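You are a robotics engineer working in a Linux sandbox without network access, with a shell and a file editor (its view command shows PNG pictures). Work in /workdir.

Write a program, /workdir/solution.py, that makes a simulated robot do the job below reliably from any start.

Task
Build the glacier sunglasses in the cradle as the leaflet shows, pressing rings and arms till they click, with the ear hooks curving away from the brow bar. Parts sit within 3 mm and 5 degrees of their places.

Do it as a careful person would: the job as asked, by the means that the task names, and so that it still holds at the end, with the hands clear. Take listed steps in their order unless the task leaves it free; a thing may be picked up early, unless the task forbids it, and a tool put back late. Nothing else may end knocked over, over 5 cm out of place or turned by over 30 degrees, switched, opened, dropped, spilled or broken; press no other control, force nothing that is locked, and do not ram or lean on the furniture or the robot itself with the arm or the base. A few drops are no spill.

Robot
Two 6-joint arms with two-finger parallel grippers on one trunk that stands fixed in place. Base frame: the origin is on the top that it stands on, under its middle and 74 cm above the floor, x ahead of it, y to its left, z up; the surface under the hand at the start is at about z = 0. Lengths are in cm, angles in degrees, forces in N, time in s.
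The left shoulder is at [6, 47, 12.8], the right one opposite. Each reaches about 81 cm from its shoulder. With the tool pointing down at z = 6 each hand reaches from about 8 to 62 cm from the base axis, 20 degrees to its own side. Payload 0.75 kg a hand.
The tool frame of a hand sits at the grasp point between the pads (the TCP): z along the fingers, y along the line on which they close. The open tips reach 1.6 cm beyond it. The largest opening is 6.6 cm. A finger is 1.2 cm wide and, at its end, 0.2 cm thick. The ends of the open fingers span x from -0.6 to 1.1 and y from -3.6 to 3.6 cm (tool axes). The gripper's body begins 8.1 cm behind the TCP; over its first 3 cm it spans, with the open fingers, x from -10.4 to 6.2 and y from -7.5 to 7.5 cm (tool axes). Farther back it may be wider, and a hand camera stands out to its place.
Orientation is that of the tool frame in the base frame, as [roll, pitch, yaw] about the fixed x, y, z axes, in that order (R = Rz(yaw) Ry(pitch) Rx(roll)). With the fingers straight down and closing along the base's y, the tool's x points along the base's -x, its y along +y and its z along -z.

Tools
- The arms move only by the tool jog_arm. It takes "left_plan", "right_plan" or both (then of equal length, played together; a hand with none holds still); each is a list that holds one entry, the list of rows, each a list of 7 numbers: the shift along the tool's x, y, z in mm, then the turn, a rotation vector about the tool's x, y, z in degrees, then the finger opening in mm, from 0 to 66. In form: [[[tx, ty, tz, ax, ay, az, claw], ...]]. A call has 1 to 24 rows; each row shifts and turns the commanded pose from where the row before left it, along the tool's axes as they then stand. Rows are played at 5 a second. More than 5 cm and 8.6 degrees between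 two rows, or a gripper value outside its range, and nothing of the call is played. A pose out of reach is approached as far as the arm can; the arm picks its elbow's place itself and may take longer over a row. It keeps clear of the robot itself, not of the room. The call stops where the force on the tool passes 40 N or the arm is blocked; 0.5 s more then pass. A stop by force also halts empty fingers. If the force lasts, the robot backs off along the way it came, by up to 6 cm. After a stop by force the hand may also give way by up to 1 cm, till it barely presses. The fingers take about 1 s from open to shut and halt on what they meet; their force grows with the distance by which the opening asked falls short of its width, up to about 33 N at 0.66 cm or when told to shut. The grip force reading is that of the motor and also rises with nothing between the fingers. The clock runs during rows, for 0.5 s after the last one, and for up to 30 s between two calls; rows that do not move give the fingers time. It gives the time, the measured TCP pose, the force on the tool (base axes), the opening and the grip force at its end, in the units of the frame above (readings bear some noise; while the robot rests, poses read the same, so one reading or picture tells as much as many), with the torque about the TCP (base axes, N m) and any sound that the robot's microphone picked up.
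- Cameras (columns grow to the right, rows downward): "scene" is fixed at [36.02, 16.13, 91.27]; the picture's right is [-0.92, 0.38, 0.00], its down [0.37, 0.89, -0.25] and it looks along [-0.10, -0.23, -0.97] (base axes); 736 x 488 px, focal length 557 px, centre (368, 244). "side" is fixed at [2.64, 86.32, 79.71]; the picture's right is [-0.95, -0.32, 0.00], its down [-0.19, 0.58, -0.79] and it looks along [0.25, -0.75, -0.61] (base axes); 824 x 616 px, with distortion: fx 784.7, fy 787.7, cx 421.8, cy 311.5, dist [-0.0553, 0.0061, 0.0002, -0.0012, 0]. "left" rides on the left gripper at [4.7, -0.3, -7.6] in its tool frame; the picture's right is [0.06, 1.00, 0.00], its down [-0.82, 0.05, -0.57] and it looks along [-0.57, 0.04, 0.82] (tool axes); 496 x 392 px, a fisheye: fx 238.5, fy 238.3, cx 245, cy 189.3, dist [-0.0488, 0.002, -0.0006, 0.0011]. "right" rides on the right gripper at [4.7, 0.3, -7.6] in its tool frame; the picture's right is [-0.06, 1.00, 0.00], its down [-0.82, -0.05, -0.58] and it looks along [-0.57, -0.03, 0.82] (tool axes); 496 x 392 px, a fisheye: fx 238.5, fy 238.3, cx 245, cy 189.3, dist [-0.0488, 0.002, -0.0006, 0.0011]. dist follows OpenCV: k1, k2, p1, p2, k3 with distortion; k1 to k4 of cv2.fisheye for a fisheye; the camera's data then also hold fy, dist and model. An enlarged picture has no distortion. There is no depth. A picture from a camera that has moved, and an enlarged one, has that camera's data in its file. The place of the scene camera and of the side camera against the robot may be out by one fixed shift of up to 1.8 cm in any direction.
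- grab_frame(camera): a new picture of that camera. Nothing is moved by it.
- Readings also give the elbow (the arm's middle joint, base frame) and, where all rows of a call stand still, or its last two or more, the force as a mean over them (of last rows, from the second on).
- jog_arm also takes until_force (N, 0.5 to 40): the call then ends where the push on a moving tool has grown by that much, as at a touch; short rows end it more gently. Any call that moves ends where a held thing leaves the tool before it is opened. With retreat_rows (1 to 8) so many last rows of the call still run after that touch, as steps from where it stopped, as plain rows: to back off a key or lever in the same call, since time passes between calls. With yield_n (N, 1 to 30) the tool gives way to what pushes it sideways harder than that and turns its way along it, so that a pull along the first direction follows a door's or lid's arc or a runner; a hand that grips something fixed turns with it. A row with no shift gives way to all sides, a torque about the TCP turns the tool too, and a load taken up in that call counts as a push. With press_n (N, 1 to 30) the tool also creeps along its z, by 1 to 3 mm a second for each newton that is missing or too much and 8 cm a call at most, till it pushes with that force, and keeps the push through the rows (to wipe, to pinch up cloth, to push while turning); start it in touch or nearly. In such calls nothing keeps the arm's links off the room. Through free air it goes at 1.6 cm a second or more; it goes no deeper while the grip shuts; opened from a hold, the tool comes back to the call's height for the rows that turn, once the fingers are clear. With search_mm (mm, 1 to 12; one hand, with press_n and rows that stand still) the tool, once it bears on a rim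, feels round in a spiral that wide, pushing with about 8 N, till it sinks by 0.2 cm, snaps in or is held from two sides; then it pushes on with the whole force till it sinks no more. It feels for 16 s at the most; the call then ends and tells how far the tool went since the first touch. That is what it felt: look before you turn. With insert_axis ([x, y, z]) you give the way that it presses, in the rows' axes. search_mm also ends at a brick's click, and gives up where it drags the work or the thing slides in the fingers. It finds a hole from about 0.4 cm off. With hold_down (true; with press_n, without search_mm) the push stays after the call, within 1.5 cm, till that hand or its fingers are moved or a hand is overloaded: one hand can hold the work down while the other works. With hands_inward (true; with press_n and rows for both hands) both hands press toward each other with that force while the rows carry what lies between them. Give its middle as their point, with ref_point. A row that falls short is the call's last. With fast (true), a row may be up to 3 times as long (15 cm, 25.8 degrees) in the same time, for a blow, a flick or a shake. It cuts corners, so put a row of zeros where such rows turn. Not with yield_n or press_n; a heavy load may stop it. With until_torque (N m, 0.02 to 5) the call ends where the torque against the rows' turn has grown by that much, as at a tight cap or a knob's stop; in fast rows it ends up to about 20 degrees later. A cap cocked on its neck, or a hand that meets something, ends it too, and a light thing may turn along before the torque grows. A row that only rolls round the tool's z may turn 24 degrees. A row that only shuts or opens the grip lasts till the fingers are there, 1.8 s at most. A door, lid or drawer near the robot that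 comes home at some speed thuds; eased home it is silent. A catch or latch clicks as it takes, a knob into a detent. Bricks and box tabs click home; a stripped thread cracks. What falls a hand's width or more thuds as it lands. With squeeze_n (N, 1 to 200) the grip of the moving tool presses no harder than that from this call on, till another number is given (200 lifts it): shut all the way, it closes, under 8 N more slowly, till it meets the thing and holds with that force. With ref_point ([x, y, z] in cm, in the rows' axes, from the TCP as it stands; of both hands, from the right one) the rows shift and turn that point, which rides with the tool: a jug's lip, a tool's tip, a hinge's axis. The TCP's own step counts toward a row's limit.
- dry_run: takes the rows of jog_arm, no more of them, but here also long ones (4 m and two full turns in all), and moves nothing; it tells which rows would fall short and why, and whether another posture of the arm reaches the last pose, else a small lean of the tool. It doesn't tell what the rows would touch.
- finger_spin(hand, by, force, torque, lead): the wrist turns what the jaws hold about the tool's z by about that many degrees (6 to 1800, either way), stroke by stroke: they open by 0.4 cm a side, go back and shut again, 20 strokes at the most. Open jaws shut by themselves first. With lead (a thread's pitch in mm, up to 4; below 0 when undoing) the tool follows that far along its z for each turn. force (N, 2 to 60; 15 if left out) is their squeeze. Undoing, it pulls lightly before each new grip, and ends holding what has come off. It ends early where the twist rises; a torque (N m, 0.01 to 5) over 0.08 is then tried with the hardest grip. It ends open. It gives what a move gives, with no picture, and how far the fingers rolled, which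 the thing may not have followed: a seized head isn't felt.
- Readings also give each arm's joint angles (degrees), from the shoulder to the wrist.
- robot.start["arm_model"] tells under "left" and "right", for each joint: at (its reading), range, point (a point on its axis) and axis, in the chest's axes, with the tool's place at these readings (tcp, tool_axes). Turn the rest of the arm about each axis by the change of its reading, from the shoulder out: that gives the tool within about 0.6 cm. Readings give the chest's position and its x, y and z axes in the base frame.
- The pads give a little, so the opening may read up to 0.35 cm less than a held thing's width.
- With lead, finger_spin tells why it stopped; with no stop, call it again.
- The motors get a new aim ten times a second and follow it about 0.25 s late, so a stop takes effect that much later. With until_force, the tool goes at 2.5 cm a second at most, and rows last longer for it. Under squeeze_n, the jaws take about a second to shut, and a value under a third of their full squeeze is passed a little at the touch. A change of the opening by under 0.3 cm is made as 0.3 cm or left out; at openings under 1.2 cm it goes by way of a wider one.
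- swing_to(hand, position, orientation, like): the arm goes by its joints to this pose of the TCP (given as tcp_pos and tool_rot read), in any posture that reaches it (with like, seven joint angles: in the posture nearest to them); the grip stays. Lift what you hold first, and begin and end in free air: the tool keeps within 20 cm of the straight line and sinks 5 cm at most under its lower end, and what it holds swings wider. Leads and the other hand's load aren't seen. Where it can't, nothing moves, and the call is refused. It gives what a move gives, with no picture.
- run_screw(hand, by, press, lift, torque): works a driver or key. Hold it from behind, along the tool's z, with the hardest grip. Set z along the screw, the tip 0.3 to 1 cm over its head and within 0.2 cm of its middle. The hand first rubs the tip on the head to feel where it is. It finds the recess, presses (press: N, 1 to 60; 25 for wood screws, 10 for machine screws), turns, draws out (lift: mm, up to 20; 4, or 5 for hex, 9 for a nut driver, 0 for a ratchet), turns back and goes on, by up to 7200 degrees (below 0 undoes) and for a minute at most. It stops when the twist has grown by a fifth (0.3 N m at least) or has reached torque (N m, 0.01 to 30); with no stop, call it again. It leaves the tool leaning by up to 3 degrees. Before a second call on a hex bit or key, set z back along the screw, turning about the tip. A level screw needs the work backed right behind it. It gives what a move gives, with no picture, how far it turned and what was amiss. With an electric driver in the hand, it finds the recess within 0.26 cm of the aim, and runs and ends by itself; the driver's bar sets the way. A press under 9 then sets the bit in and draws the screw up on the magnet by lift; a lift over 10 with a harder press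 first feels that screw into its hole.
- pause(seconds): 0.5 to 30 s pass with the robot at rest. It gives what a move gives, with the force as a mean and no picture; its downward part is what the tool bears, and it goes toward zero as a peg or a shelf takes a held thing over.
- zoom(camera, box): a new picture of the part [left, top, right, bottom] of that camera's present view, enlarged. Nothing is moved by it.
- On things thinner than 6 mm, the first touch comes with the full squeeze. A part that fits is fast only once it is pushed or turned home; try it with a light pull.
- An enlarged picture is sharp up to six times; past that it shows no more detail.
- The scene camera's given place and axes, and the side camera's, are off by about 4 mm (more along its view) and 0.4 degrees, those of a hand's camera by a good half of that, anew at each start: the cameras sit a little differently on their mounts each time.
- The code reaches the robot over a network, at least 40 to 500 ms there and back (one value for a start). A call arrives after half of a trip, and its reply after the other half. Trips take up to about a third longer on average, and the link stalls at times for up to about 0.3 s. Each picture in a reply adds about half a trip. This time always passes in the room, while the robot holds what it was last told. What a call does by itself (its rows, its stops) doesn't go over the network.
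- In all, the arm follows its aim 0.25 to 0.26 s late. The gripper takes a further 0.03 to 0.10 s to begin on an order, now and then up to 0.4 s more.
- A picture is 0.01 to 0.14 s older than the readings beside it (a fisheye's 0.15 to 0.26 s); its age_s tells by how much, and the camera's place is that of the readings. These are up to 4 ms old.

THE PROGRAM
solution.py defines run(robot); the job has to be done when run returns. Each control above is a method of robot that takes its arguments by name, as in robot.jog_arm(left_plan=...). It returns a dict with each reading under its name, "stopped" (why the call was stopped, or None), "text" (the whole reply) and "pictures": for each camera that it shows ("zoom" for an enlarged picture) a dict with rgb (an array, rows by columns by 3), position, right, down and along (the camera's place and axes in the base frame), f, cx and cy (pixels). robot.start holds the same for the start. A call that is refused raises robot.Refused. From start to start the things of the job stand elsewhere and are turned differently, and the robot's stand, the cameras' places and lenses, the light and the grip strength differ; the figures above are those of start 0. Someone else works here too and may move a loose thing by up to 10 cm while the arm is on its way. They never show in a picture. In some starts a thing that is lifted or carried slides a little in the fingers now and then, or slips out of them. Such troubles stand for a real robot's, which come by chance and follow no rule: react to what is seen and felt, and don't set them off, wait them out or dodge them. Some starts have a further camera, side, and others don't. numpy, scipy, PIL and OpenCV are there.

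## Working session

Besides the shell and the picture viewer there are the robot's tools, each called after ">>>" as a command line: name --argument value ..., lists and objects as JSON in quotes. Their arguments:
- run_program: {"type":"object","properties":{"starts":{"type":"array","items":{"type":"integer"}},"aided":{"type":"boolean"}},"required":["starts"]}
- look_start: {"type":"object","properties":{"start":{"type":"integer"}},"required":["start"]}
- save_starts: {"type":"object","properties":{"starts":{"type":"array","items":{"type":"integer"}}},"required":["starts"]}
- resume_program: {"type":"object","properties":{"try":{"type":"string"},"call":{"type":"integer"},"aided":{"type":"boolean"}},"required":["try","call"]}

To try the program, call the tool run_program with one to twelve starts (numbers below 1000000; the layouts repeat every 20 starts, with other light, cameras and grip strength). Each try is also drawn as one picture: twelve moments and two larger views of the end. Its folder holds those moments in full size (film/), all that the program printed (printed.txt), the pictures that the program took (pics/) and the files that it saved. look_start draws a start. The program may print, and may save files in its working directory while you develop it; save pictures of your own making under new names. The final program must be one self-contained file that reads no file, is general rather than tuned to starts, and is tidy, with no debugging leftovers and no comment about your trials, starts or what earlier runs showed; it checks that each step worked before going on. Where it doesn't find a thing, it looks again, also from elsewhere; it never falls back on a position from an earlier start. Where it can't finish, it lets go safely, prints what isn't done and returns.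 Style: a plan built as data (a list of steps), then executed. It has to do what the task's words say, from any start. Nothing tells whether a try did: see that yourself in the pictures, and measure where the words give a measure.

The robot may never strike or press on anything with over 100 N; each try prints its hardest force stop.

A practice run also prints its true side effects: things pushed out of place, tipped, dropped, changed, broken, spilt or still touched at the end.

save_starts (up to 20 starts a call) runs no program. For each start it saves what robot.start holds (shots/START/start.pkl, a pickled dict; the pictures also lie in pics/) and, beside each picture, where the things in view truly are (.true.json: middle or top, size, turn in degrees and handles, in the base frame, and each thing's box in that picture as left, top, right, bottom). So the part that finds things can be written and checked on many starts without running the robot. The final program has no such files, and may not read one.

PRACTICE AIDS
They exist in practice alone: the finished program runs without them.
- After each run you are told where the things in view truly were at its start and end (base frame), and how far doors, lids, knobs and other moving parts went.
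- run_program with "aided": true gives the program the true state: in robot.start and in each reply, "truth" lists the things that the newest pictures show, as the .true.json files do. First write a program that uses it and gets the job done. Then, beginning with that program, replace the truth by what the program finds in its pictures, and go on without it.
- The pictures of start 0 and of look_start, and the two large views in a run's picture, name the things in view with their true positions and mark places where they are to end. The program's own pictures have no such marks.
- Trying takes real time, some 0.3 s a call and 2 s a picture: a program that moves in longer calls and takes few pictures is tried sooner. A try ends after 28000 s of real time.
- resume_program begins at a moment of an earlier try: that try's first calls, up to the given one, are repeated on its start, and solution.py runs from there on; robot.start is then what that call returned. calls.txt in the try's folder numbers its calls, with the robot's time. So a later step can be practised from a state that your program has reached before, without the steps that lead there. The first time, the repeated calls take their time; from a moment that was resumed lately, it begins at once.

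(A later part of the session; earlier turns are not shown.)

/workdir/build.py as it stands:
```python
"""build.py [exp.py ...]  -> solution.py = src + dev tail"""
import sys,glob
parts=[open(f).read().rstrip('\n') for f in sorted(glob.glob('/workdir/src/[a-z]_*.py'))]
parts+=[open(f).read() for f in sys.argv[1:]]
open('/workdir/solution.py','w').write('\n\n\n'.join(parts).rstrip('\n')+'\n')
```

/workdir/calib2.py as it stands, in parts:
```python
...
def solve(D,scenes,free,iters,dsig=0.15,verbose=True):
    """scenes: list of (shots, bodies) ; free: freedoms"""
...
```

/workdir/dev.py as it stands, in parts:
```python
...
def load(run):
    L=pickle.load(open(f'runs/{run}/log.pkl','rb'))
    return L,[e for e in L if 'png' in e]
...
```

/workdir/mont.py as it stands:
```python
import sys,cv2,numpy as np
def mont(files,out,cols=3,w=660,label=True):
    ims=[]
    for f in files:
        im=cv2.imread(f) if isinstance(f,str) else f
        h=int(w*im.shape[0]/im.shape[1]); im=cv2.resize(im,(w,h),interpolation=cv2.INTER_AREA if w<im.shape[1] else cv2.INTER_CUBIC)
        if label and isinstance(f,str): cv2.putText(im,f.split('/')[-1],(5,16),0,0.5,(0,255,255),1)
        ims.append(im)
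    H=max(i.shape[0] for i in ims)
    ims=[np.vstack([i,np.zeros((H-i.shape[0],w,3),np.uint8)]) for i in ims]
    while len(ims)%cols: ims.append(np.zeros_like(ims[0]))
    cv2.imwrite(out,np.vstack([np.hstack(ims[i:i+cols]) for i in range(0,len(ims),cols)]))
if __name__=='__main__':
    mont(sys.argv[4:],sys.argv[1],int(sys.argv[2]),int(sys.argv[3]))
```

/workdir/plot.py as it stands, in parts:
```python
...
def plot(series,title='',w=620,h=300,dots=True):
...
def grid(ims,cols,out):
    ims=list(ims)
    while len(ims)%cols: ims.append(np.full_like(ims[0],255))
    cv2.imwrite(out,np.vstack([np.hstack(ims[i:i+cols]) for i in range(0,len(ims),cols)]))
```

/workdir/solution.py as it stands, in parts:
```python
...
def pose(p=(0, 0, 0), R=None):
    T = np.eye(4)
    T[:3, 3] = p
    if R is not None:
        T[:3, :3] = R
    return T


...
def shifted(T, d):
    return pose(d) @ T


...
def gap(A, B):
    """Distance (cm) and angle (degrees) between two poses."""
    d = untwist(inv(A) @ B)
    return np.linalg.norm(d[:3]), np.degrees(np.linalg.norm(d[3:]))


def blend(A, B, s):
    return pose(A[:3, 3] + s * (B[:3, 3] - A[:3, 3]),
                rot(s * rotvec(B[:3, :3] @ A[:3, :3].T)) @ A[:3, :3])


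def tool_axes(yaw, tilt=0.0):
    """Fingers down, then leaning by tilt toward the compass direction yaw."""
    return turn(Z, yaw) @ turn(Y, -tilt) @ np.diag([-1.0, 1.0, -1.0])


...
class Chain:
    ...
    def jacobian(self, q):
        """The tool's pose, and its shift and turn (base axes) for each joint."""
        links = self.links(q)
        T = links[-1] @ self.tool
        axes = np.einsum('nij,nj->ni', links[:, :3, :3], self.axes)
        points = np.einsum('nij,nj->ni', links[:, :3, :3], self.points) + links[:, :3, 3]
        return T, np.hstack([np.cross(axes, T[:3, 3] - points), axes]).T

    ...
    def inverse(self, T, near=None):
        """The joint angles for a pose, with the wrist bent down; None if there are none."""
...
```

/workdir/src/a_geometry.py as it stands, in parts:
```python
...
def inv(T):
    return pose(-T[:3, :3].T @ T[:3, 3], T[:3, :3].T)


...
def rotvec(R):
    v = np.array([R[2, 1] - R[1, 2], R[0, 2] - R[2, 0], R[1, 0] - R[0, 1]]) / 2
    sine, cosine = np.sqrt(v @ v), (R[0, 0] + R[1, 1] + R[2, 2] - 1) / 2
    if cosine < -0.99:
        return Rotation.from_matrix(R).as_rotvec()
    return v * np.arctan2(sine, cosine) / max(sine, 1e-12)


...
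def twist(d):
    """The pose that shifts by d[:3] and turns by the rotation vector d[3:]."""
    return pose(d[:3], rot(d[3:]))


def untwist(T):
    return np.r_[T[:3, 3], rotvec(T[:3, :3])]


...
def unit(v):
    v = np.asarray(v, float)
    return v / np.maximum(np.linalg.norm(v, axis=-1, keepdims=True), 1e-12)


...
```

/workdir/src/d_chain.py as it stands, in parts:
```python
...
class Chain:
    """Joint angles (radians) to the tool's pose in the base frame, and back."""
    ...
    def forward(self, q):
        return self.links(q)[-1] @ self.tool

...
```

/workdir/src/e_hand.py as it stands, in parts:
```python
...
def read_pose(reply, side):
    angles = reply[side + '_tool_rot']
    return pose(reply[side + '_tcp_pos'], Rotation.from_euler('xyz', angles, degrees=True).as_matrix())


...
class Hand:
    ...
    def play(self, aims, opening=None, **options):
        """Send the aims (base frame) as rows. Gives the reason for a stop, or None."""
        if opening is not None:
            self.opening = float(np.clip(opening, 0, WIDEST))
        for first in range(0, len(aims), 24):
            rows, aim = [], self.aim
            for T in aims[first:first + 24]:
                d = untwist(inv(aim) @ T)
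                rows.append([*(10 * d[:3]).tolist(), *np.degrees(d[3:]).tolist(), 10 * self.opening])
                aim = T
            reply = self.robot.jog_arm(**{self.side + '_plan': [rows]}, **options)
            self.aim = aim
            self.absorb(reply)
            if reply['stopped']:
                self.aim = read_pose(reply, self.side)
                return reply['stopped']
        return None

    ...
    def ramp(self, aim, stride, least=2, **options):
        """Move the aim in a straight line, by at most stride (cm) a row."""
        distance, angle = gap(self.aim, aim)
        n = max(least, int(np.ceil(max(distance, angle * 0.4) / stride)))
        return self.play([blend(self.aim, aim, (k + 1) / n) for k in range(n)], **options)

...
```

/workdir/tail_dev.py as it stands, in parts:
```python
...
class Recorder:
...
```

View /workdir/pics/p.png

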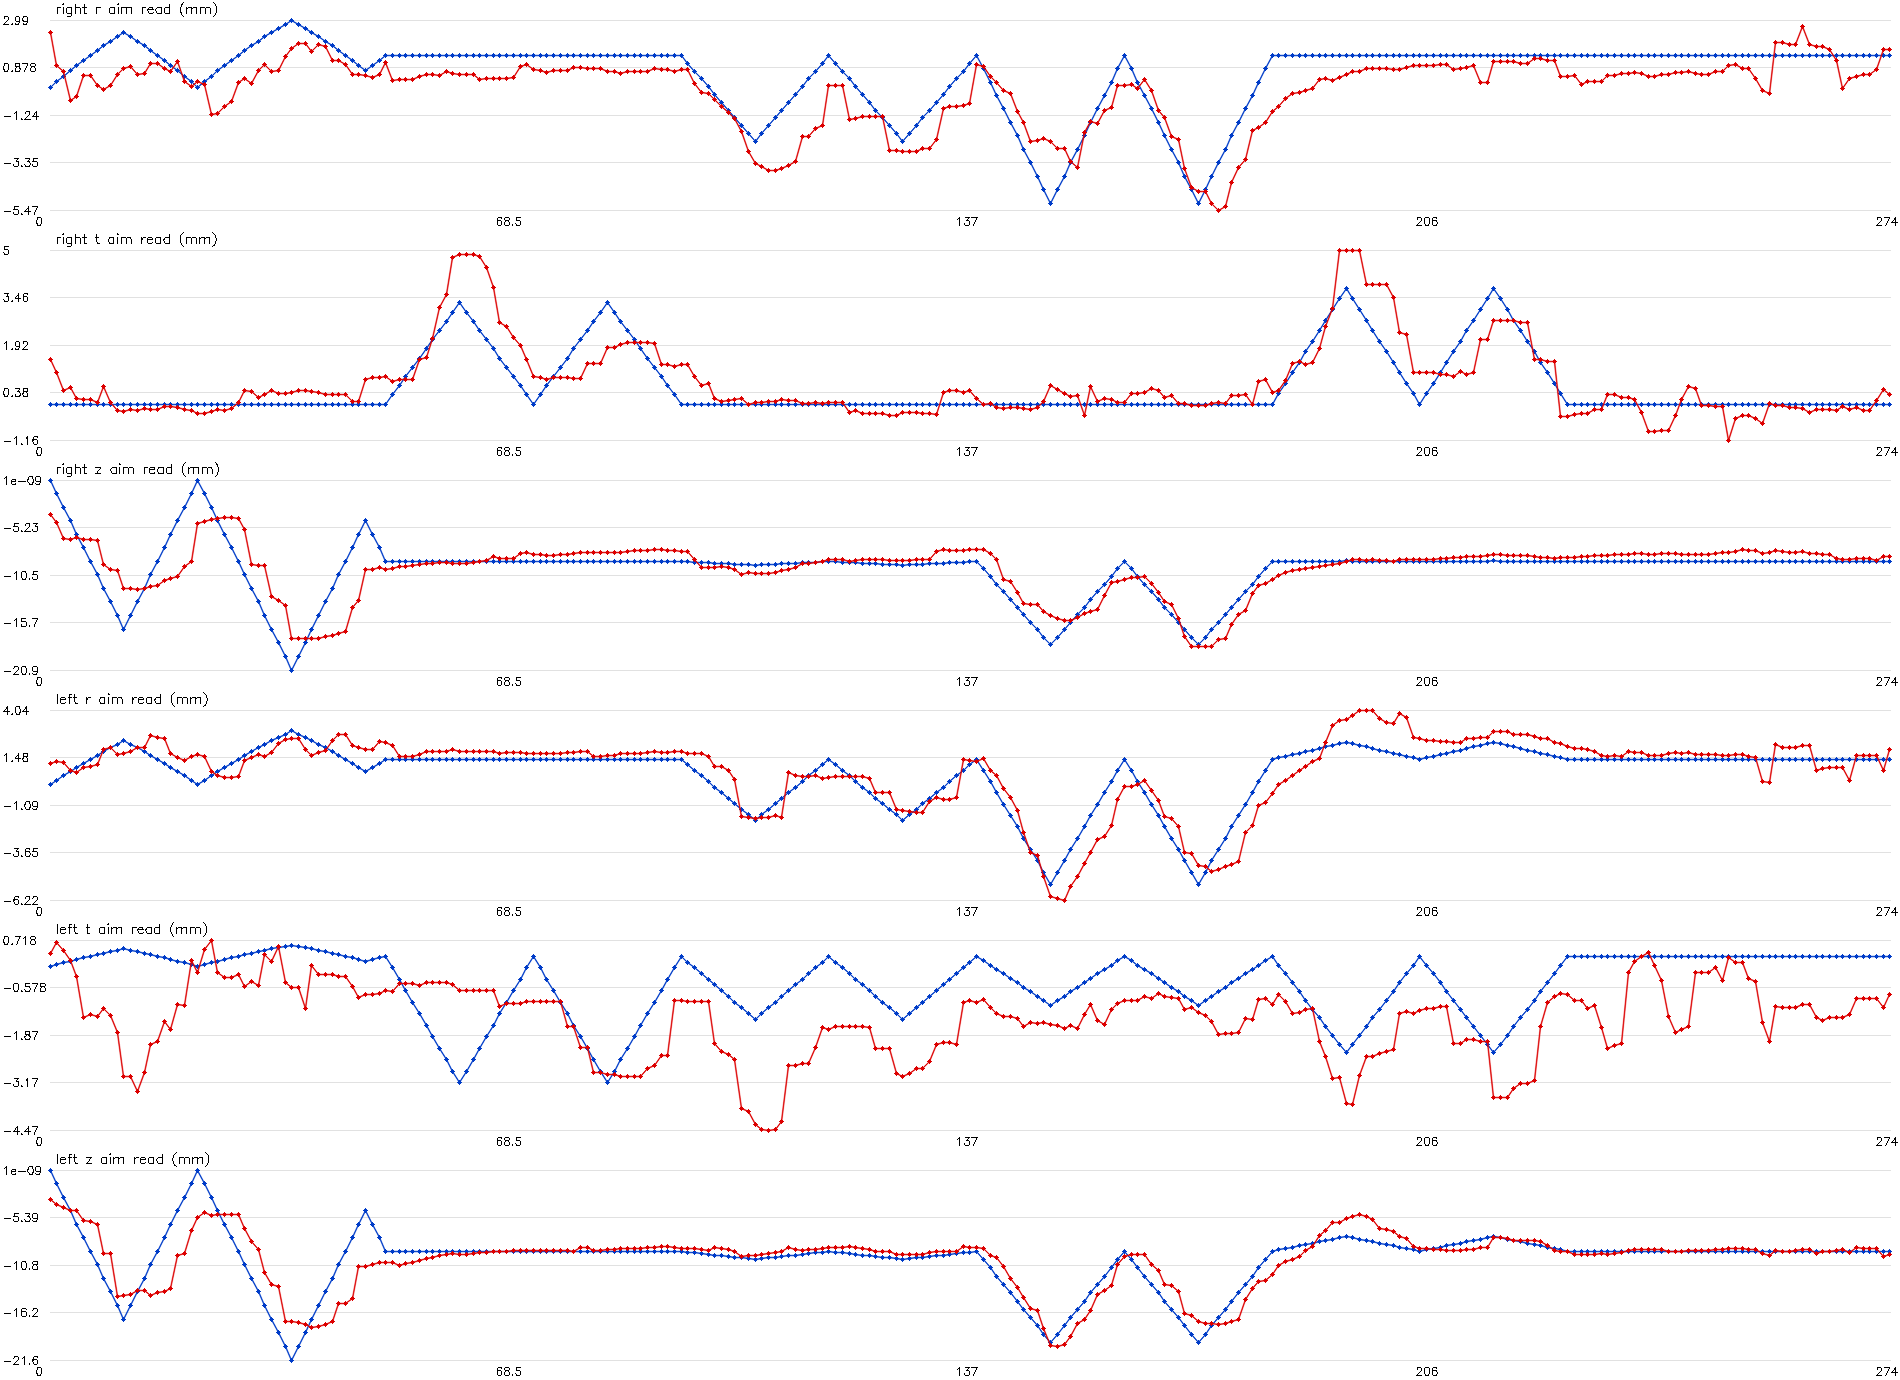

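```bash
cd /workdir && cat > an10.py <<'E'
from dev import *
from plot import plot,grid
D=pickle.load(open('runs/009_start10/log.pkl','rb')); L=D['log']
ims=[]
for h in ('right','left'):
    ch=Chain(D['start'],h)
    G=ch.forward(L[0]['g'][h]); rad=unit(np.r_[(G[:3,3]-ch.points[1])[:2],0]); B=np.array([rad,np.cross(Z,rad),Z])
    Q=[ch.forward(e['q'][h]) for e in L]
    f=lambda Ts:np.array([np.r_[B@(T[:3,3]-G[:3,3])*10,np.degrees(B@rotvec(T[:3,:3]@G[:3,:3].T))] for T in Ts])
    for dp,dr in ((9,9),(1,9),(1,2),(1,1),(2,1),(2,2)):
        aim=read_pose(D['start'],h); real=aim; U=[]
        for e in L:
            for j in e['plans'][h]:
                T=ch.forward(j); d=untwist(inv(aim)@T); aim=T
                real=real@twist(np.r_[np.round(d[:3]*10,dp)/10,np.radians(np.round(np.degrees(d[3:]),dr))])
            U.append(real)
        E=f(U)-f(Q); print(h,dp,dr,E.std(0),E.mean(0))
        if (dp,dr)==(1,1) and h=='left':
            for k,n in enumerate(['r','t','z','ar','at','az']): ims.append(plot([f(U)[:,k],f(Q)[:,k]],f'{h} {n} aim read',w=1900,h=200))
grid(ims,1,'pics/p.png')
E
python an10.py
```

```text
right 9 9 [0.864 0.673 1.957 0.116 0.338 0.109] [ 0.703 -0.149 -0.125 -0.039 -0.043 -0.06 ]
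right 1 9 [0.748 0.57  2.037 0.116 0.338 0.109] [ 0.621 -0.109  0.441 -0.039 -0.043 -0.06 ]
right 1 2 [0.748 0.569 2.037 0.114 0.338 0.118] [ 0.625 -0.115  0.441 -0.028 -0.044 -0.031]
right 1 1 [0.749 0.57  2.036 0.199 0.401 0.129] [ 0.741 -0.188  0.429 -0.054 -0.759  0.514]
right 2 1 [0.873 0.668 1.948 0.199 0.401 0.129] [ 0.931 -0.226 -0.084 -0.054 -0.759  0.514]
right 2 2 [0.881 0.669 1.951 0.114 0.338 0.118] [ 0.814 -0.156 -0.072 -0.028 -0.044 -0.031]
left 9 9 [0.862 0.96  1.926 0.143 0.279 0.155] [-0.171  0.982 -0.005  0.08  -0.2    0.133]
left 1 9 [0.865 0.59  1.865 0.143 0.279 0.155] [ 0.327 -0.03   0.41   0.08  -0.2    0.133]
left 1 2 [0.864 0.591 1.865 0.138 0.294 0.15 ] [ 0.312 -0.034  0.408  0.047 -0.074  0.125]
left 1 1 [0.873 0.592 1.865 0.225 0.417 0.183] [ 0.424 -0.08   0.401  0.004 -1.059  0.131]
left 2 1 [0.893 0.953 1.929 0.225 0.417 0.183] [ 0.028  0.964 -0.023  0.004 -1.059  0.131]
left 2 2 [0.869 0.952 1.93  0.138 0.294 0.15 ] [-0.091  1.009 -0.01   0.047 -0.074  0.125]
```

```bash
cd /workdir && python - <<'E'
import re
p='src/e_hand.py'; s=open(p).read()
old=s[s.index("            for T in aims[first:first + 24]:"):s.index("            reply = self.robot.jog_arm")]
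new='''            for T in aims[first:first + 24]:
                d = untwist(inv(aim) @ T)
                shift, angles = (10 * d[:3]).round(1), np.degrees(d[3:]).round(2)
                rows.append([*shift.tolist(), *angles.tolist(), 10 * self.opening])
                aim = aim @ twist(np.r_[shift / 10, np.radians(angles)])
'''
open(p,'w').write(s.replace(old,new))
E
cat > exp_ctrl3.py <<'E'
def run(robot):
    st=int(re.search(r'start(\d+)',os.getcwd()).group(1)); robot=Recorder(robot); rng=np.random.default_rng(1)
    hands=[Hand(robot,s) for s in ('left','right')]; log=[]
    def lat(h,T): return (T[:3,3]-h.tool.T[:3,3])
    def jmove(h,dq,n=3):
        u=h.chain.inverse(h.aim,h.q); h.play([h.chain.forward(u+dq*(k+1)/n) for k in range(n)])
    def line(a,b,stride):
        n=max(1,int(np.ceil(gap(a,b)[0]/stride))); return [blend(a,b,(k+1)/n) for k in range(n)]
    def fix(h,T,k):
        e=lat(h,T)
        if st==1: h.ramp(shifted(h.aim,e*(1,1,0)*(1 if k==0 else .8)),1,3)
        if st==2:
            a=shifted(h.aim,e*(1,1,.7)*(1 if k<2 else .6)); top=shifted(a,1.8*Z); h.play(line(h.aim,top,.45)+line(top,a,.13))
        if st in(3,4):
            js=[0,2] if st==3 else [0,4]; J=h.chain.jacobian(h.q)[1]; dq=np.zeros(6); dq[js]=np.linalg.solve(J[:2][:,js],e[:2]); jmove(h,dq*(1 if k==0 else .8))
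    for h,sg,P,R in ((hands[0],1,(33,14,16),tool_axes(-50,10)),(hands[1],-1,(33,-14,16),tool_axes(70,30))):
        home=pose(P,R); h.play(line(h.aim,home,.6) if 0 else [blend(h.aim,home,k/20) for k in range(1,21)])
        for trial in range(18):
            T=shifted(home,rng.uniform(-2,2,3)*(1,1,.3)); top=shifted(T,2*Z); h.play(line(h.aim,top,.8)+line(top,T,.13))
            T=shifted(h.tool.T,np.r_[rng.normal(0,.15,2),0]); rad=unit(np.r_[(T[:3,3]-h.chain.points[1])[:2],0]); B=np.array([rad,np.cross(Z,rad),Z]); es=[B@lat(h,T)]; t0=robot.t
            for k in range(10):
                if np.hypot(*es[-1][:2])<.035: break
                fix(h,T,k); es.append(B@lat(h,T))
            t=robot.t-t0; A=h.tool.T; ds=[]; mode=trial%2
            for k in range(3):
                if mode==0: h.ramp(shifted(h.aim,-.3*Z),.08)
                else:
                    J=h.chain.jacobian(h.q)[1]; dq=np.zeros(6); js=[1,2]; dq[js]=np.linalg.solve(np.array([rad@J[:3],J[2]])[:,js],[0,-.3]); jmove(h,dq,4)
                ds.append(-B@lat(h,A))
            log.append(dict(side=h.side,es=np.array(es)*10,t=t,mode=mode,ds=np.array(ds)*10))
    pickle.dump(log,open('log.pkl','wb'))
E
python build.py tail_dev.py exp_ctrl3.py && python - <<'E'
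import ast;ast.parse(open('/workdir/solution.py').read())
E
```

```text
(no output)
```

>>> run_program --starts '[1,2,3,4]' --aided true

```text
start 1: the program ran to its end; ended at 609 s after 385 calls; force stops 0; side effects: none; picture: runs/010_start1/film.png
truly, at the start (base frame, cm): glacier frame middle [39.2, 21.7, 2.2], turned -34.0 degrees; dark lens middle [31.0, 26.2, 1.9], turned -90.0 degrees; side shield middle [41.9, 3.8, 2.1], turned 92.0 degrees; ear hook middle [41.1, -15.3, 3.7], turned -90.0 degrees; dark lens middle [31.0, 17.2, 1.9], turned -90.0 degrees; side shield middle [41.5, -10.3, 2.1], turned -90.0 degrees; ear hook middle [41.1, -19.8, 3.7], turned -90.0 degrees; lens ring middle [31.0, -8.8, 1.9], turned -90.0 degrees; temple arm middle [42.7, 7.8, 6.4], turned -90.0 degrees; lens ring middle [31.0, -17.8, 1.9], turned -90.0 degrees; temple arm middle [42.7, 1.8, 6.4], turned -90.0 degrees; frame cradle middle [33.0, 4.7, 1.9], turned -90.0 degrees; small parts board middle [35.5, 4.7, 1.7], turned -90.0 degrees; glacier sunglasses leaflet middle [59.6, 9.5, 13.3], turned -91.0 degrees; purple t-shirt middle [38.2, 63.3, 4.8], its own corners (two of the hem, then the upper outer ends) [[37.4, 72.7, 0.8], [40.1, 62.3, 0.6], [25.3, 71.4, 1.6], [44.2, 70.3, 0.5]], the middle of its top edge [35.0, 52.3, 0.9], 12% lying open
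truly, at the end (base frame, cm): glacier frame middle [39.2, 21.7, 2.2], turned -34.0 degrees; dark lens middle [31.0, 26.2, 1.9], turned -90.0 degrees; side shield middle [41.9, 3.8, 2.1], turned 92.0 degrees; ear hook middle [41.1, -15.3, 3.7], turned -90.0 degrees; dark lens middle [31.0, 17.2, 1.9], turned -90.0 degrees; side shield middle [41.5, -10.3, 2.1], turned -90.0 degrees; ear hook middle [41.1, -19.8, 3.7], turned -90.0 degrees; lens ring middle [31.0, -8.8, 1.9], turned -90.0 degrees; temple arm middle [42.7, 7.8, 6.4], turned -90.0 degrees; lens ring middle [31.0, -17.8, 1.9], turned -90.0 degrees; temple arm middle [42.7, 1.8, 6.4], turned -90.0 degrees; frame cradle middle [33.0, 4.7, 1.9], turned -90.0 degrees; small parts board middle [35.5, 4.7, 1.7], turned -90.0 degrees; glacier sunglasses leaflet middle [59.6, 9.5, 13.3], turned -91.0 degrees; orange cloth middle [35.7, -52.7, 2.0], its own corners [[30.0, -47.7, 0.1], [26.6, -54.2, 0.8], [45.3, -55.8, 0.1], [40.5, -43.5, 0.1]], 23% lying open

start 2: the program ran to its end; ended at 1117 s after 321 calls; force stops 0; side effects: none; picture: runs/010_start2/film.png
truly, at the start (base frame, cm): glacier frame middle [38.9, 17.2, 2.1], turned -29.0 degrees; dark lens middle [31.0, 21.2, 2.0], turned -90.0 degrees; side shield middle [39.9, -10.0, 2.1], turned 12.0 degrees; ear hook middle [41.1, -20.3, 3.7], turned -90.0 degrees; dark lens middle [31.0, 12.2, 1.9], turned -90.0 degrees; side shield middle [41.5, -15.3, 2.1], turned -90.0 degrees; ear hook middle [41.1, -24.8, 3.7], turned -90.0 degrees; lens ring middle [31.0, -13.8, 1.9], turned -90.0 degrees; temple arm middle [42.7, 2.8, 6.4], turned -90.0 degrees; lens ring middle [31.0, -22.8, 1.9], turned -90.0 degrees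; temple arm middle [42.7, -3.2, 6.4], turned -90.0 degrees; frame cradle middle [33.0, -0.3, 1.9], turned -90.0 degrees; small parts board middle [35.5, -0.3, 1.7], turned -90.0 degrees; glacier sunglasses leaflet middle [59.0, -2.2, 13.3], turned -90.0 degrees
truly, at the end (base frame, cm): glacier frame middle [38.9, 17.2, 2.1], turned -29.0 degrees; dark lens middle [31.0, 21.2, 2.0], turned -90.0 degrees; side shield middle [39.9, -10.0, 2.1], turned 12.0 degrees; ear hook middle [41.1, -20.3, 3.7], turned -90.0 degrees; dark lens middle [31.0, 12.2, 1.9], turned -90.0 degrees; side shield middle [41.5, -15.3, 2.1], turned -90.0 degrees; ear hook middle [41.1, -24.8, 3.7], turned -90.0 degrees; lens ring middle [31.0, -13.8, 1.9], turned -90.0 degrees; temple arm middle [42.7, 2.8, 6.4], turned -90.0 degrees; lens ring middle [31.0, -22.8, 1.9], turned -90.0 degrees; temple arm middle [42.7, -3.2, 6.4], turned -90.0 degrees; frame cradle middle [33.0, -0.3, 1.9], turned -90.0 degrees; small parts board middle [35.5, -0.3, 1.7], turned -90.0 degrees; glacier sunglasses leaflet middle [59.0, -2.2, 13.3], turned -90.0 degrees

start 3: the program ran to its end; ended at 680 s after 347 calls; force stops 0; side effects: none; picture: runs/010_start3/film.png
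truly, at the start (base frame, cm): glacier frame middle [38.8, 26.2, 2.0], turned 90.0 degrees; dark lens middle [31.0, 26.2, 1.9], turned -90.0 degrees; side shield middle [47.6, 11.3, 0.5], turned -39.0 degrees; ear hook middle [41.1, -15.3, 3.7], turned -90.0 degrees; dark lens middle [31.0, 17.2, 1.9], turned -90.0 degrees; side shield middle [44.7, -2.8, 2.1], turned -26.0 degrees; ear hook middle [41.1, -19.8, 3.7], turned -90.0 degrees; lens ring middle [31.0, -8.8, 1.9], turned -90.0 degrees; temple arm middle [42.7, 7.8, 6.4], turned -90.0 degrees; lens ring middle [31.0, -17.8, 1.9], turned -90.0 degrees; temple arm middle [42.7, 1.8, 6.4], turned -90.0 degrees; frame cradle middle [33.0, 4.7, 1.9], turned -90.0 degrees; small parts board middle [35.5, 4.7, 1.7], turned -90.0 degrees; glacier sunglasses leaflet middle [59.4, 7.7, 13.3], turned -91.0 degrees; purple t-shirt middle [38.3, 63.3, 4.8], its own corners (two of the hem, then the upper outer ends) [[37.4, 72.7, 0.8], [40.1, 62.3, 0.6], [25.3, 71.4, 1.6], [44.2, 70.2, 0.5]], the middle of its top edge [35.0, 52.3, 0.9], 12% lying open; laundry tray middle [36.0, 62.5, 2.5], turned 180.0 degrees
truly, at the end (base frame, cm): glacier frame middle [38.8, 26.2, 2.0], turned 90.0 degrees; dark lens middle [31.0, 26.2, 1.9], turned -90.0 degrees; side shield middle [47.6, 11.3, 0.5], turned -39.0 degrees; ear hook middle [41.1, -15.3, 3.7], turned -90.0 degrees; dark lens middle [31.0, 17.2, 1.9], turned -90.0 degrees; side shield middle [44.7, -2.8, 2.1], turned -26.0 degrees; ear hook middle [41.1, -19.8, 3.7], turned -90.0 degrees; lens ring middle [31.0, -8.8, 1.9], turned -90.0 degrees; temple arm middle [42.7, 7.8, 6.4], turned -90.0 degrees; lens ring middle [31.0, -17.8, 1.9], turned -90.0 degrees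; temple arm middle [42.7, 1.8, 6.4], turned -90.0 degrees; frame cradle middle [33.0, 4.7, 1.9], turned -90.0 degrees; small parts board middle [35.5, 4.7, 1.7], turned -90.0 degrees; glacier sunglasses leaflet middle [59.4, 7.7, 13.3], turned -91.0 degrees; orange cloth middle [35.6, -52.7, 2.0], its own corners [[30.0, -47.7, 0.1], [26.5, -54.2, 0.8], [45.3, -55.9, 0.1], [40.4, -43.5, 0.1]], 23% lying open

start 4: the program ran to its end; ended at 676 s after 366 calls; force stops 0; side effects: none; picture: runs/010_start4/film.png
truly, at the start (base frame, cm): glacier frame middle [41.3, 23.1, 2.1], turned -105.0 degrees; dark lens middle [31.0, 26.2, 1.9], turned -90.0 degrees; side shield middle [46.6, -3.7, 1.5], turned -11.0 degrees; ear hook middle [41.1, -15.3, 3.7], turned -90.0 degrees; dark lens middle [31.0, 17.2, 1.9], turned -90.0 degrees; side shield middle [40.3, -9.0, 2.1], turned 71.0 degrees; ear hook middle [41.1, -19.8, 3.7], turned -90.0 degrees; lens ring middle [31.0, -8.8, 1.9], turned -90.0 degrees; temple arm middle [42.7, 7.8, 6.4], turned -90.0 degrees; lens ring middle [31.0, -17.8, 1.9], turned -90.0 degrees; temple arm middle [42.7, 1.8, 6.4], turned -90.0 degrees; frame cradle middle [33.0, 4.7, 1.9], turned -90.0 degrees; small parts board middle [35.5, 4.7, 1.7], turned -90.0 degrees; glacier sunglasses leaflet middle [59.8, 1.8, 13.3], turned -87.0 degrees
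truly, at the end (base frame, cm): glacier frame middle [41.3, 23.1, 2.1], turned -105.0 degrees; dark lens middle [31.0, 26.2, 1.9], turned -90.0 degrees; side shield middle [46.6, -3.7, 1.5], turned -11.0 degrees; ear hook middle [41.1, -15.3, 3.7], turned -90.0 degrees; dark lens middle [31.0, 17.2, 1.9], turned -90.0 degrees; side shield middle [40.3, -9.0, 2.1], turned 71.0 degrees; ear hook middle [41.1, -19.8, 3.7], turned -90.0 degrees; lens ring middle [31.0, -8.8, 1.9], turned -90.0 degrees; temple arm middle [42.7, 7.8, 6.4], turned -90.0 degrees; lens ring middle [31.0, -17.8, 1.9], turned -90.0 degrees; temple arm middle [42.7, 1.8, 6.4], turned -90.0 degrees; frame cradle middle [33.0, 4.7, 1.9], turned -90.0 degrees; small parts board middle [35.5, 4.7, 1.7], turned -90.0 degrees; glacier sunglasses leaflet middle [59.8, 1.8, 13.3], turned -87.0 degrees; orange cloth middle [35.7, -52.7, 2.0], its own corners [[30.0, -47.7, 0.1], [26.6, -54.2, 0.8], [45.3, -55.8, 0.1], [40.5, -43.5, 0.1]], 23% lying open
```

```bash
cd /workdir && cat > an11.py <<'E'
import pickle,numpy as np
np.set_printoptions(precision=2,suppress=True,linewidth=160)
for st in (1,2,3,4):
    L=pickle.load(open(f'runs/010_start{st}/log.pkl','rb'))
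    for side in('left','right'):
        l=[e for e in L if e['side']==side]
        ok=[np.hypot(*e['es'][-1][:2])<.35 for e in l]
        allr=np.vstack([e['es'][2:] for e in l if len(e['es'])>2])
        print(st,side,'ok',sum(ok),'/',len(l),'n',[len(e['es'])-1 for e in l],'t %.0f'%np.mean([e['t'] for e in l]),'rms',np.sqrt((allr**2).mean(0)))
        for m in(0,1):
            d=np.array([e['ds'] for e in l if e['mode']==m]); print('     mode',m,'mean',*d.mean(0),'sd',*d.std(0))
E
python an11.py
```

```text
1 left ok 13 / 18 n [7, 7, 3, 10, 10, 1, 6, 0, 8, 2, 1, 10, 10, 10, 10, 8, 10, 9] t 8 rms [0.68 0.58 3.36]
     mode 0 mean [ 0.79  0.01 -1.01] [ 1.76 -0.05 -2.32] [ 1.95 -0.14 -4.86] sd [0.74 0.29 1.08] [1.33 0.44 1.87] [1.34 0.47 1.61]
     mode 1 mean [ 0.27 -0.02 -1.38] [ 0.06 -0.14 -3.14] [ 0.29 -0.18 -6.02] sd [0.49 0.27 1.3 ] [1.04 0.48 1.84] [0.97 0.42 1.86]
1 right ok 14 / 18 n [5, 10, 2, 4, 8, 3, 2, 10, 1, 10, 9, 3, 10, 10, 10, 10, 6, 4] t 8 rms [0.49 0.55 3.33]
     mode 0 mean [ 0.86 -0.1  -0.6 ] [ 1.12 -0.04 -3.02] [ 1.3  -0.12 -5.73] sd [0.68 0.34 0.76] [0.95 0.2  1.29] [0.92 0.4  1.5 ]
     mode 1 mean [ 0.51  0.07 -1.14] [ 0.66  0.14 -4.31] [ 0.83  0.07 -6.93] sd [0.59 0.45 0.94] [0.68 0.53 0.85] [0.67 0.95 1.08]
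2 left ok 17 / 18 n [9, 4, 4, 1, 4, 9, 5, 0, 7, 7, 3, 9, 4, 6, 1, 10, 3, 1] t 21 rms [0.49 0.43 0.93]
     mode 0 mean [-0.04  0.08 -2.26] [-0.21 -0.02 -4.88] [-0.29  0.04 -7.4 ] sd [0.27 0.13 0.52] [0.4  0.1  0.65] [0.45 0.11 0.81]
     mode 1 mean [-0.3  -0.08 -2.76] [-0.77  0.23 -5.84] [-0.7   0.01 -8.88] sd [0.43 0.22 0.95] [0.49 0.58 0.93] [0.45 0.32 0.68]
2 right ok 18 / 18 n [1, 5, 1, 3, 7, 9, 8, 4, 2, 5, 6, 2, 3, 5, 6, 10, 3, 8] t 22 rms [0.48 0.48 0.9 ]
     mode 0 mean [ 0.18 -0.01 -2.74] [-0.02  0.03 -5.82] [ 0.24 -0.08 -8.64] sd [0.54 0.2  0.65] [0.45 0.15 0.68] [0.43 0.18 0.73]
     mode 1 mean [-0.12  0.19 -3.71] [-0.34  0.24 -6.46] [ -0.39   0.24 -10.01] sd [0.35 0.29 0.86] [0.42 0.31 0.62] [0.54 0.27 1.05]
3 left ok 14 / 18 n [10, 4, 5, 2, 4, 8, 7, 0, 7, 7, 10, 8, 2, 10, 2, 10, 1, 9] t 9 rms [0.52 0.57 3.43]
     mode 0 mean [ 0.46  0.06 -0.47] [ 1.36  0.05 -1.94] [ 1.39  0.03 -4.19] sd [0.74 0.15 1.23] [1.42 0.33 2.15] [1.2  0.41 1.9 ]
     mode 1 mean [ 0.03  0.25 -0.9 ] [ 0.11  0.55 -2.59] [ 0.28  0.57 -5.77] sd [0.69 0.37 1.22] [0.59 0.56 1.46] [0.62 0.62 1.73]
3 right ok 13 / 18 n [6, 2, 10, 5, 2, 3, 2, 5, 5, 2, 10, 5, 1, 10, 10, 10, 5, 2] t 8 rms [0.49 0.59 2.77]
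     mode 0 mean [ 0.36 -0.36 -0.87] [ 0.75 -0.55 -2.48] [ 0.88 -0.51 -5.42] sd [0.79 0.29 1.16] [1.37 0.44 1.44] [1.28 0.43 1.53]
     mode 1 mean [-0.15  0.2  -1.49] [-0.07  0.13 -4.16] [-0.26  0.31 -7.39] sd [0.67 0.41 1.52] [0.63 0.59 1.42] [0.82 0.69 1.29]
4 left ok 12 / 18 n [10, 10, 10, 10, 3, 10, 2, 0, 2, 9, 4, 10, 2, 3, 9, 8, 6, 1] t 9 rms [0.73 0.61 2.3 ]
     mode 0 mean [ 0.3  -0.   -0.94] [ 0.26 -0.07 -3.2 ] [ 0.26 -0.1  -5.46] sd [0.84 0.33 0.95] [0.98 0.75 1.14] [0.93 0.8  1.36]
     mode 1 mean [-0.39 -0.05 -0.89] [-0.5  -0.04 -3.47] [-0.61 -0.17 -6.41] sd [0.47 0.61 0.96] [0.57 0.75 1.92] [0.64 0.53 2.09]
4 right ok 14 / 18 n [10, 6, 2, 10, 4, 3, 3, 4, 2, 10, 7, 10, 9, 10, 3, 1, 7, 10] t 9 rms [0.65 0.56 2.91]
     mode 0 mean [ 0.59 -0.23 -0.49] [ 0.78 -0.32 -3.08] [ 0.73 -0.23 -6.26] sd [0.37 0.35 0.56] [0.43 0.63 0.87] [0.45 0.7  0.91]
     mode 1 mean [ 0.77 -0.33 -1.16] [ 0.73 -0.33 -3.97] [ 0.66  0.07 -6.59] sd [0.83 0.5  1.88] [0.6  0.51 1.52] [0.82 0.88 0.89]
```

```bash
cd /workdir && stat -c '%y %n' solution.py runs/010_start*/{log.pkl,replies.pkl,film.png} runs/008_start1*/{replies.pkl,film.png} runs/008_start10/fits/* | cut -c12-19,36- | awk 'NR<=19 || NR%25==0'; stat -c '%w %n' runs/010_start* | cut -c12-19,36-; tail -1 runs/008_start1*/calls.txt; ls runs/008_start10/pics | wc -l; cat runs/008_start10/dev.txt | head -40 | cut -c1-200
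```

```text
05:44:33 solution.py
05:55:02 runs/010_start1/log.pkl
06:02:47 runs/010_start2/log.pkl
05:56:12 runs/010_start3/log.pkl
05:56:11 runs/010_start4/log.pkl
05:55:02 runs/010_start1/replies.pkl
06:02:47 runs/010_start2/replies.pkl
05:56:12 runs/010_start3/replies.pkl
05:56:11 runs/010_start4/replies.pkl
00:00:00 runs/010_start1/film.png
00:00:00 runs/010_start2/film.png
00:00:00 runs/010_start3/film.png
00:00:00 runs/010_start4/film.png
04:26:42 runs/008_start10/replies.pkl
04:15:55 runs/008_start13/replies.pkl
00:00:00 runs/008_start10/film.png
00:00:00 runs/008_start13/film.png
04:12:13 runs/008_start10/fits/0000_0.jpg
04:12:24 runs/008_start10/fits/0009_0.jpg
04:13:16 runs/008_start10/fits/0033_0.jpg
04:17:33 runs/008_start10/fits/0120_1.jpg
04:22:31 runs/008_start10/fits/0208_0.jpg
05:45:18 runs/010_start1
05:45:19 runs/010_start2
05:45:19 runs/010_start3
05:45:18 runs/010_start4
160
  look@0 t=0 0.2s l[0.31 -0.23 -0.59 | 1.3 0.4 -2.2] bo85/133 fr42/59 le12/12 le13/13 ri13/15 ri7/13
  look@0 t=0 0.2s r[0.01 -0.15 0.05 | 1.0 -0.5 0.8] bo84/134 fr23/37 ri36/37 ri20/25
cal left [-0.08 0.16 -0.27 | -0.4 0.0 -0.1] [1.0, 0.8481012658227848]
cal left [-0.07 0.24 -0.30 | -0.1 0.0 -0.1] [0.8229166666666666, 0.8469387755102041]
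  look@9 t=9 0.1s l[0.19 0.16 0.23 | -0.2 0.3 -0.1] bo32/42 fr33/55 le12/13 le8/10 ar8/10 ar11/12
cal right [-0.08 0.11 0.12 | -0.4 -0.1 0.1] [0.782051282051282, 1.0]
cal right [-0.07 0.18 0.14 | -0.1 -0.1 0.1] [0.9166666666666666, 0.826530612244898]
  look@18 t=19 0.2s r[0.32 0.06 -0.14 | 0.0 -0.1 -0.1] bo32/44 ri30/31 ar12/12 ri22/33 ar10/12
plan frame 1.4894444907749902 left [0.00 3.67 1.62 | 127.3 -127.3 -0.0]
  look@22 t=25 0.2s l[0.20 -0.01 0.36 | 0.1 0.3 0.0] bo57/69 fr161/238 le15/20 le16/23
part frame [8.51 16.54 1.61 | -0.1 0.5 -0.2]
  look@26 t=30 0.2s l[0.07 -0.04 0.04 | 0.2 -0.1 -0.0] bo67/71 fr227/271 le18/19
part frame [8.52 16.54 1.57 | -0.1 0.8 0.1]
at grasp True [0.04 0.05 0.02 | -0.2 0.1 -0.1]
width 5.43 13.1 [-0.03 -0.03 0.03 | 0.0 0.2 -0.1]
  look@33 t=41 0.2s l[0.04 -0.01 0.04 | -0.0 -0.0 -0.1] bo51/56 fr199/279 le22/22 le18/18
in hand 5.43 [-0.16 0.02 0.05 | 0.3 -0.4 -0.5]
  look@38 t=49 0.3s l[0.16 -0.13 -0.04 | 0.1 0.3 -0.0] bo189/255 fr231/269 le15/19 le17/22 ar28/31
  look@48 t=62 0.3s l[0.07 0.02 0.03 | 0.1 0.1 -0.0] bo204/288 fr239/286 le14/14 le26/34 ar18/19
hover [0.07 0.06 1.22 | -0.5 -0.3 -0.3]
  look@53 t=69 0.3s l[0.05 -0.00 0.03 | 0.1 -0.0 0.1] bo222/292 fr255/288 le15/15 le26/35 ar14/14
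low True [0.03 0.04 0.08 | 0.0 0.1 0.0] [-6.6  9.9  4.1]
  look@61 t=82 0.3s l[0.02 -0.01 0.02 | -0.0 0.1 -0.0] bo231/319 fr223/243 le13/13 le26/29 ar23/24
placed [0.07 0.06 0.10 | 0.1 0.6 1.1] []
plan lens 0.8565548897398785 left [-0.11 0.18 1.44 | 84.7 146.7 -8.9]
  look@65 t=90 0.3s l[0.43 0.19 0.05 | -0.0 -0.3 0.0] bo78/142 fr48/72 le14/15 le95/99 ar17/20 ar12/17
part lens [-2.02 12.56 1.79 | 1.0 0.4 0.0]
  look@69 t=95 0.3s l[0.05 0.06 0.01 | -0.1 -0.1 -0.0] bo81/151 fr52/68 le10/14 le85/104 ar20/21 ar12/17
part lens [-2.00 12.60 1.81 | 1.0 0.4 -0.0]
at grasp False [-0.20 0.07 -0.03 | -0.1 -0.5 0.6]
width 4.46 13.7 [-0.24 0.08 -0.05 | 0.1 -0.7 0.2]
  look@82 t=113 0.3s l[0.00 0.01 -0.02 | 0.1 0.1 -0.1] bo111/156 fr108/128 le11/12 le92/101 ar18/20 ar14/17
in hand 4.46 [-0.28 -0.01 -0.00 | -0.2 -0.3 0.1]
  look@85 t=117 0.4s l[0.20 0.14 0.04 | -0.0 0.1 0.0] bo183/233 fr157/178 sh13/17 ho11/11 le81/95 ri48/59 ar11/12 ri25/30 ar10/11
  look@95 t=132 0.4s l[0.02 0.03 0.01 | -0.0 -0.1 0.1] bo230/263 fr183/229 sh16/16 ho9/10 le82/101 ri60/69 ri19/20
hover [0.01 -0.08 1.27 | -0.3 -0.6 0.0]
  look@108 t=147 0.4s l[0.01 -0.00 0.01 | -0.0 0.0 -0.0] bo202/253 fr190/246 sh10/10 ho11/11 le53/81 ri49/55 ri22/24
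low True [-0.11 0.01 0.52 | -0.1 -0.3 -0.0] [  8.3 -13.7   4.3]
  look@116 t=160 0.4s l[0.09 0.03 0.00 | -0.0 -0.0 -0.0] bo254/323 fr239/261 ho10/11 le38/90 ri27/39 ar11/13 ri23/25
placed [-0.07 0.01 0.02 | -0.2 1.9 0.1] []tail: option used in invalid context -- 1
```

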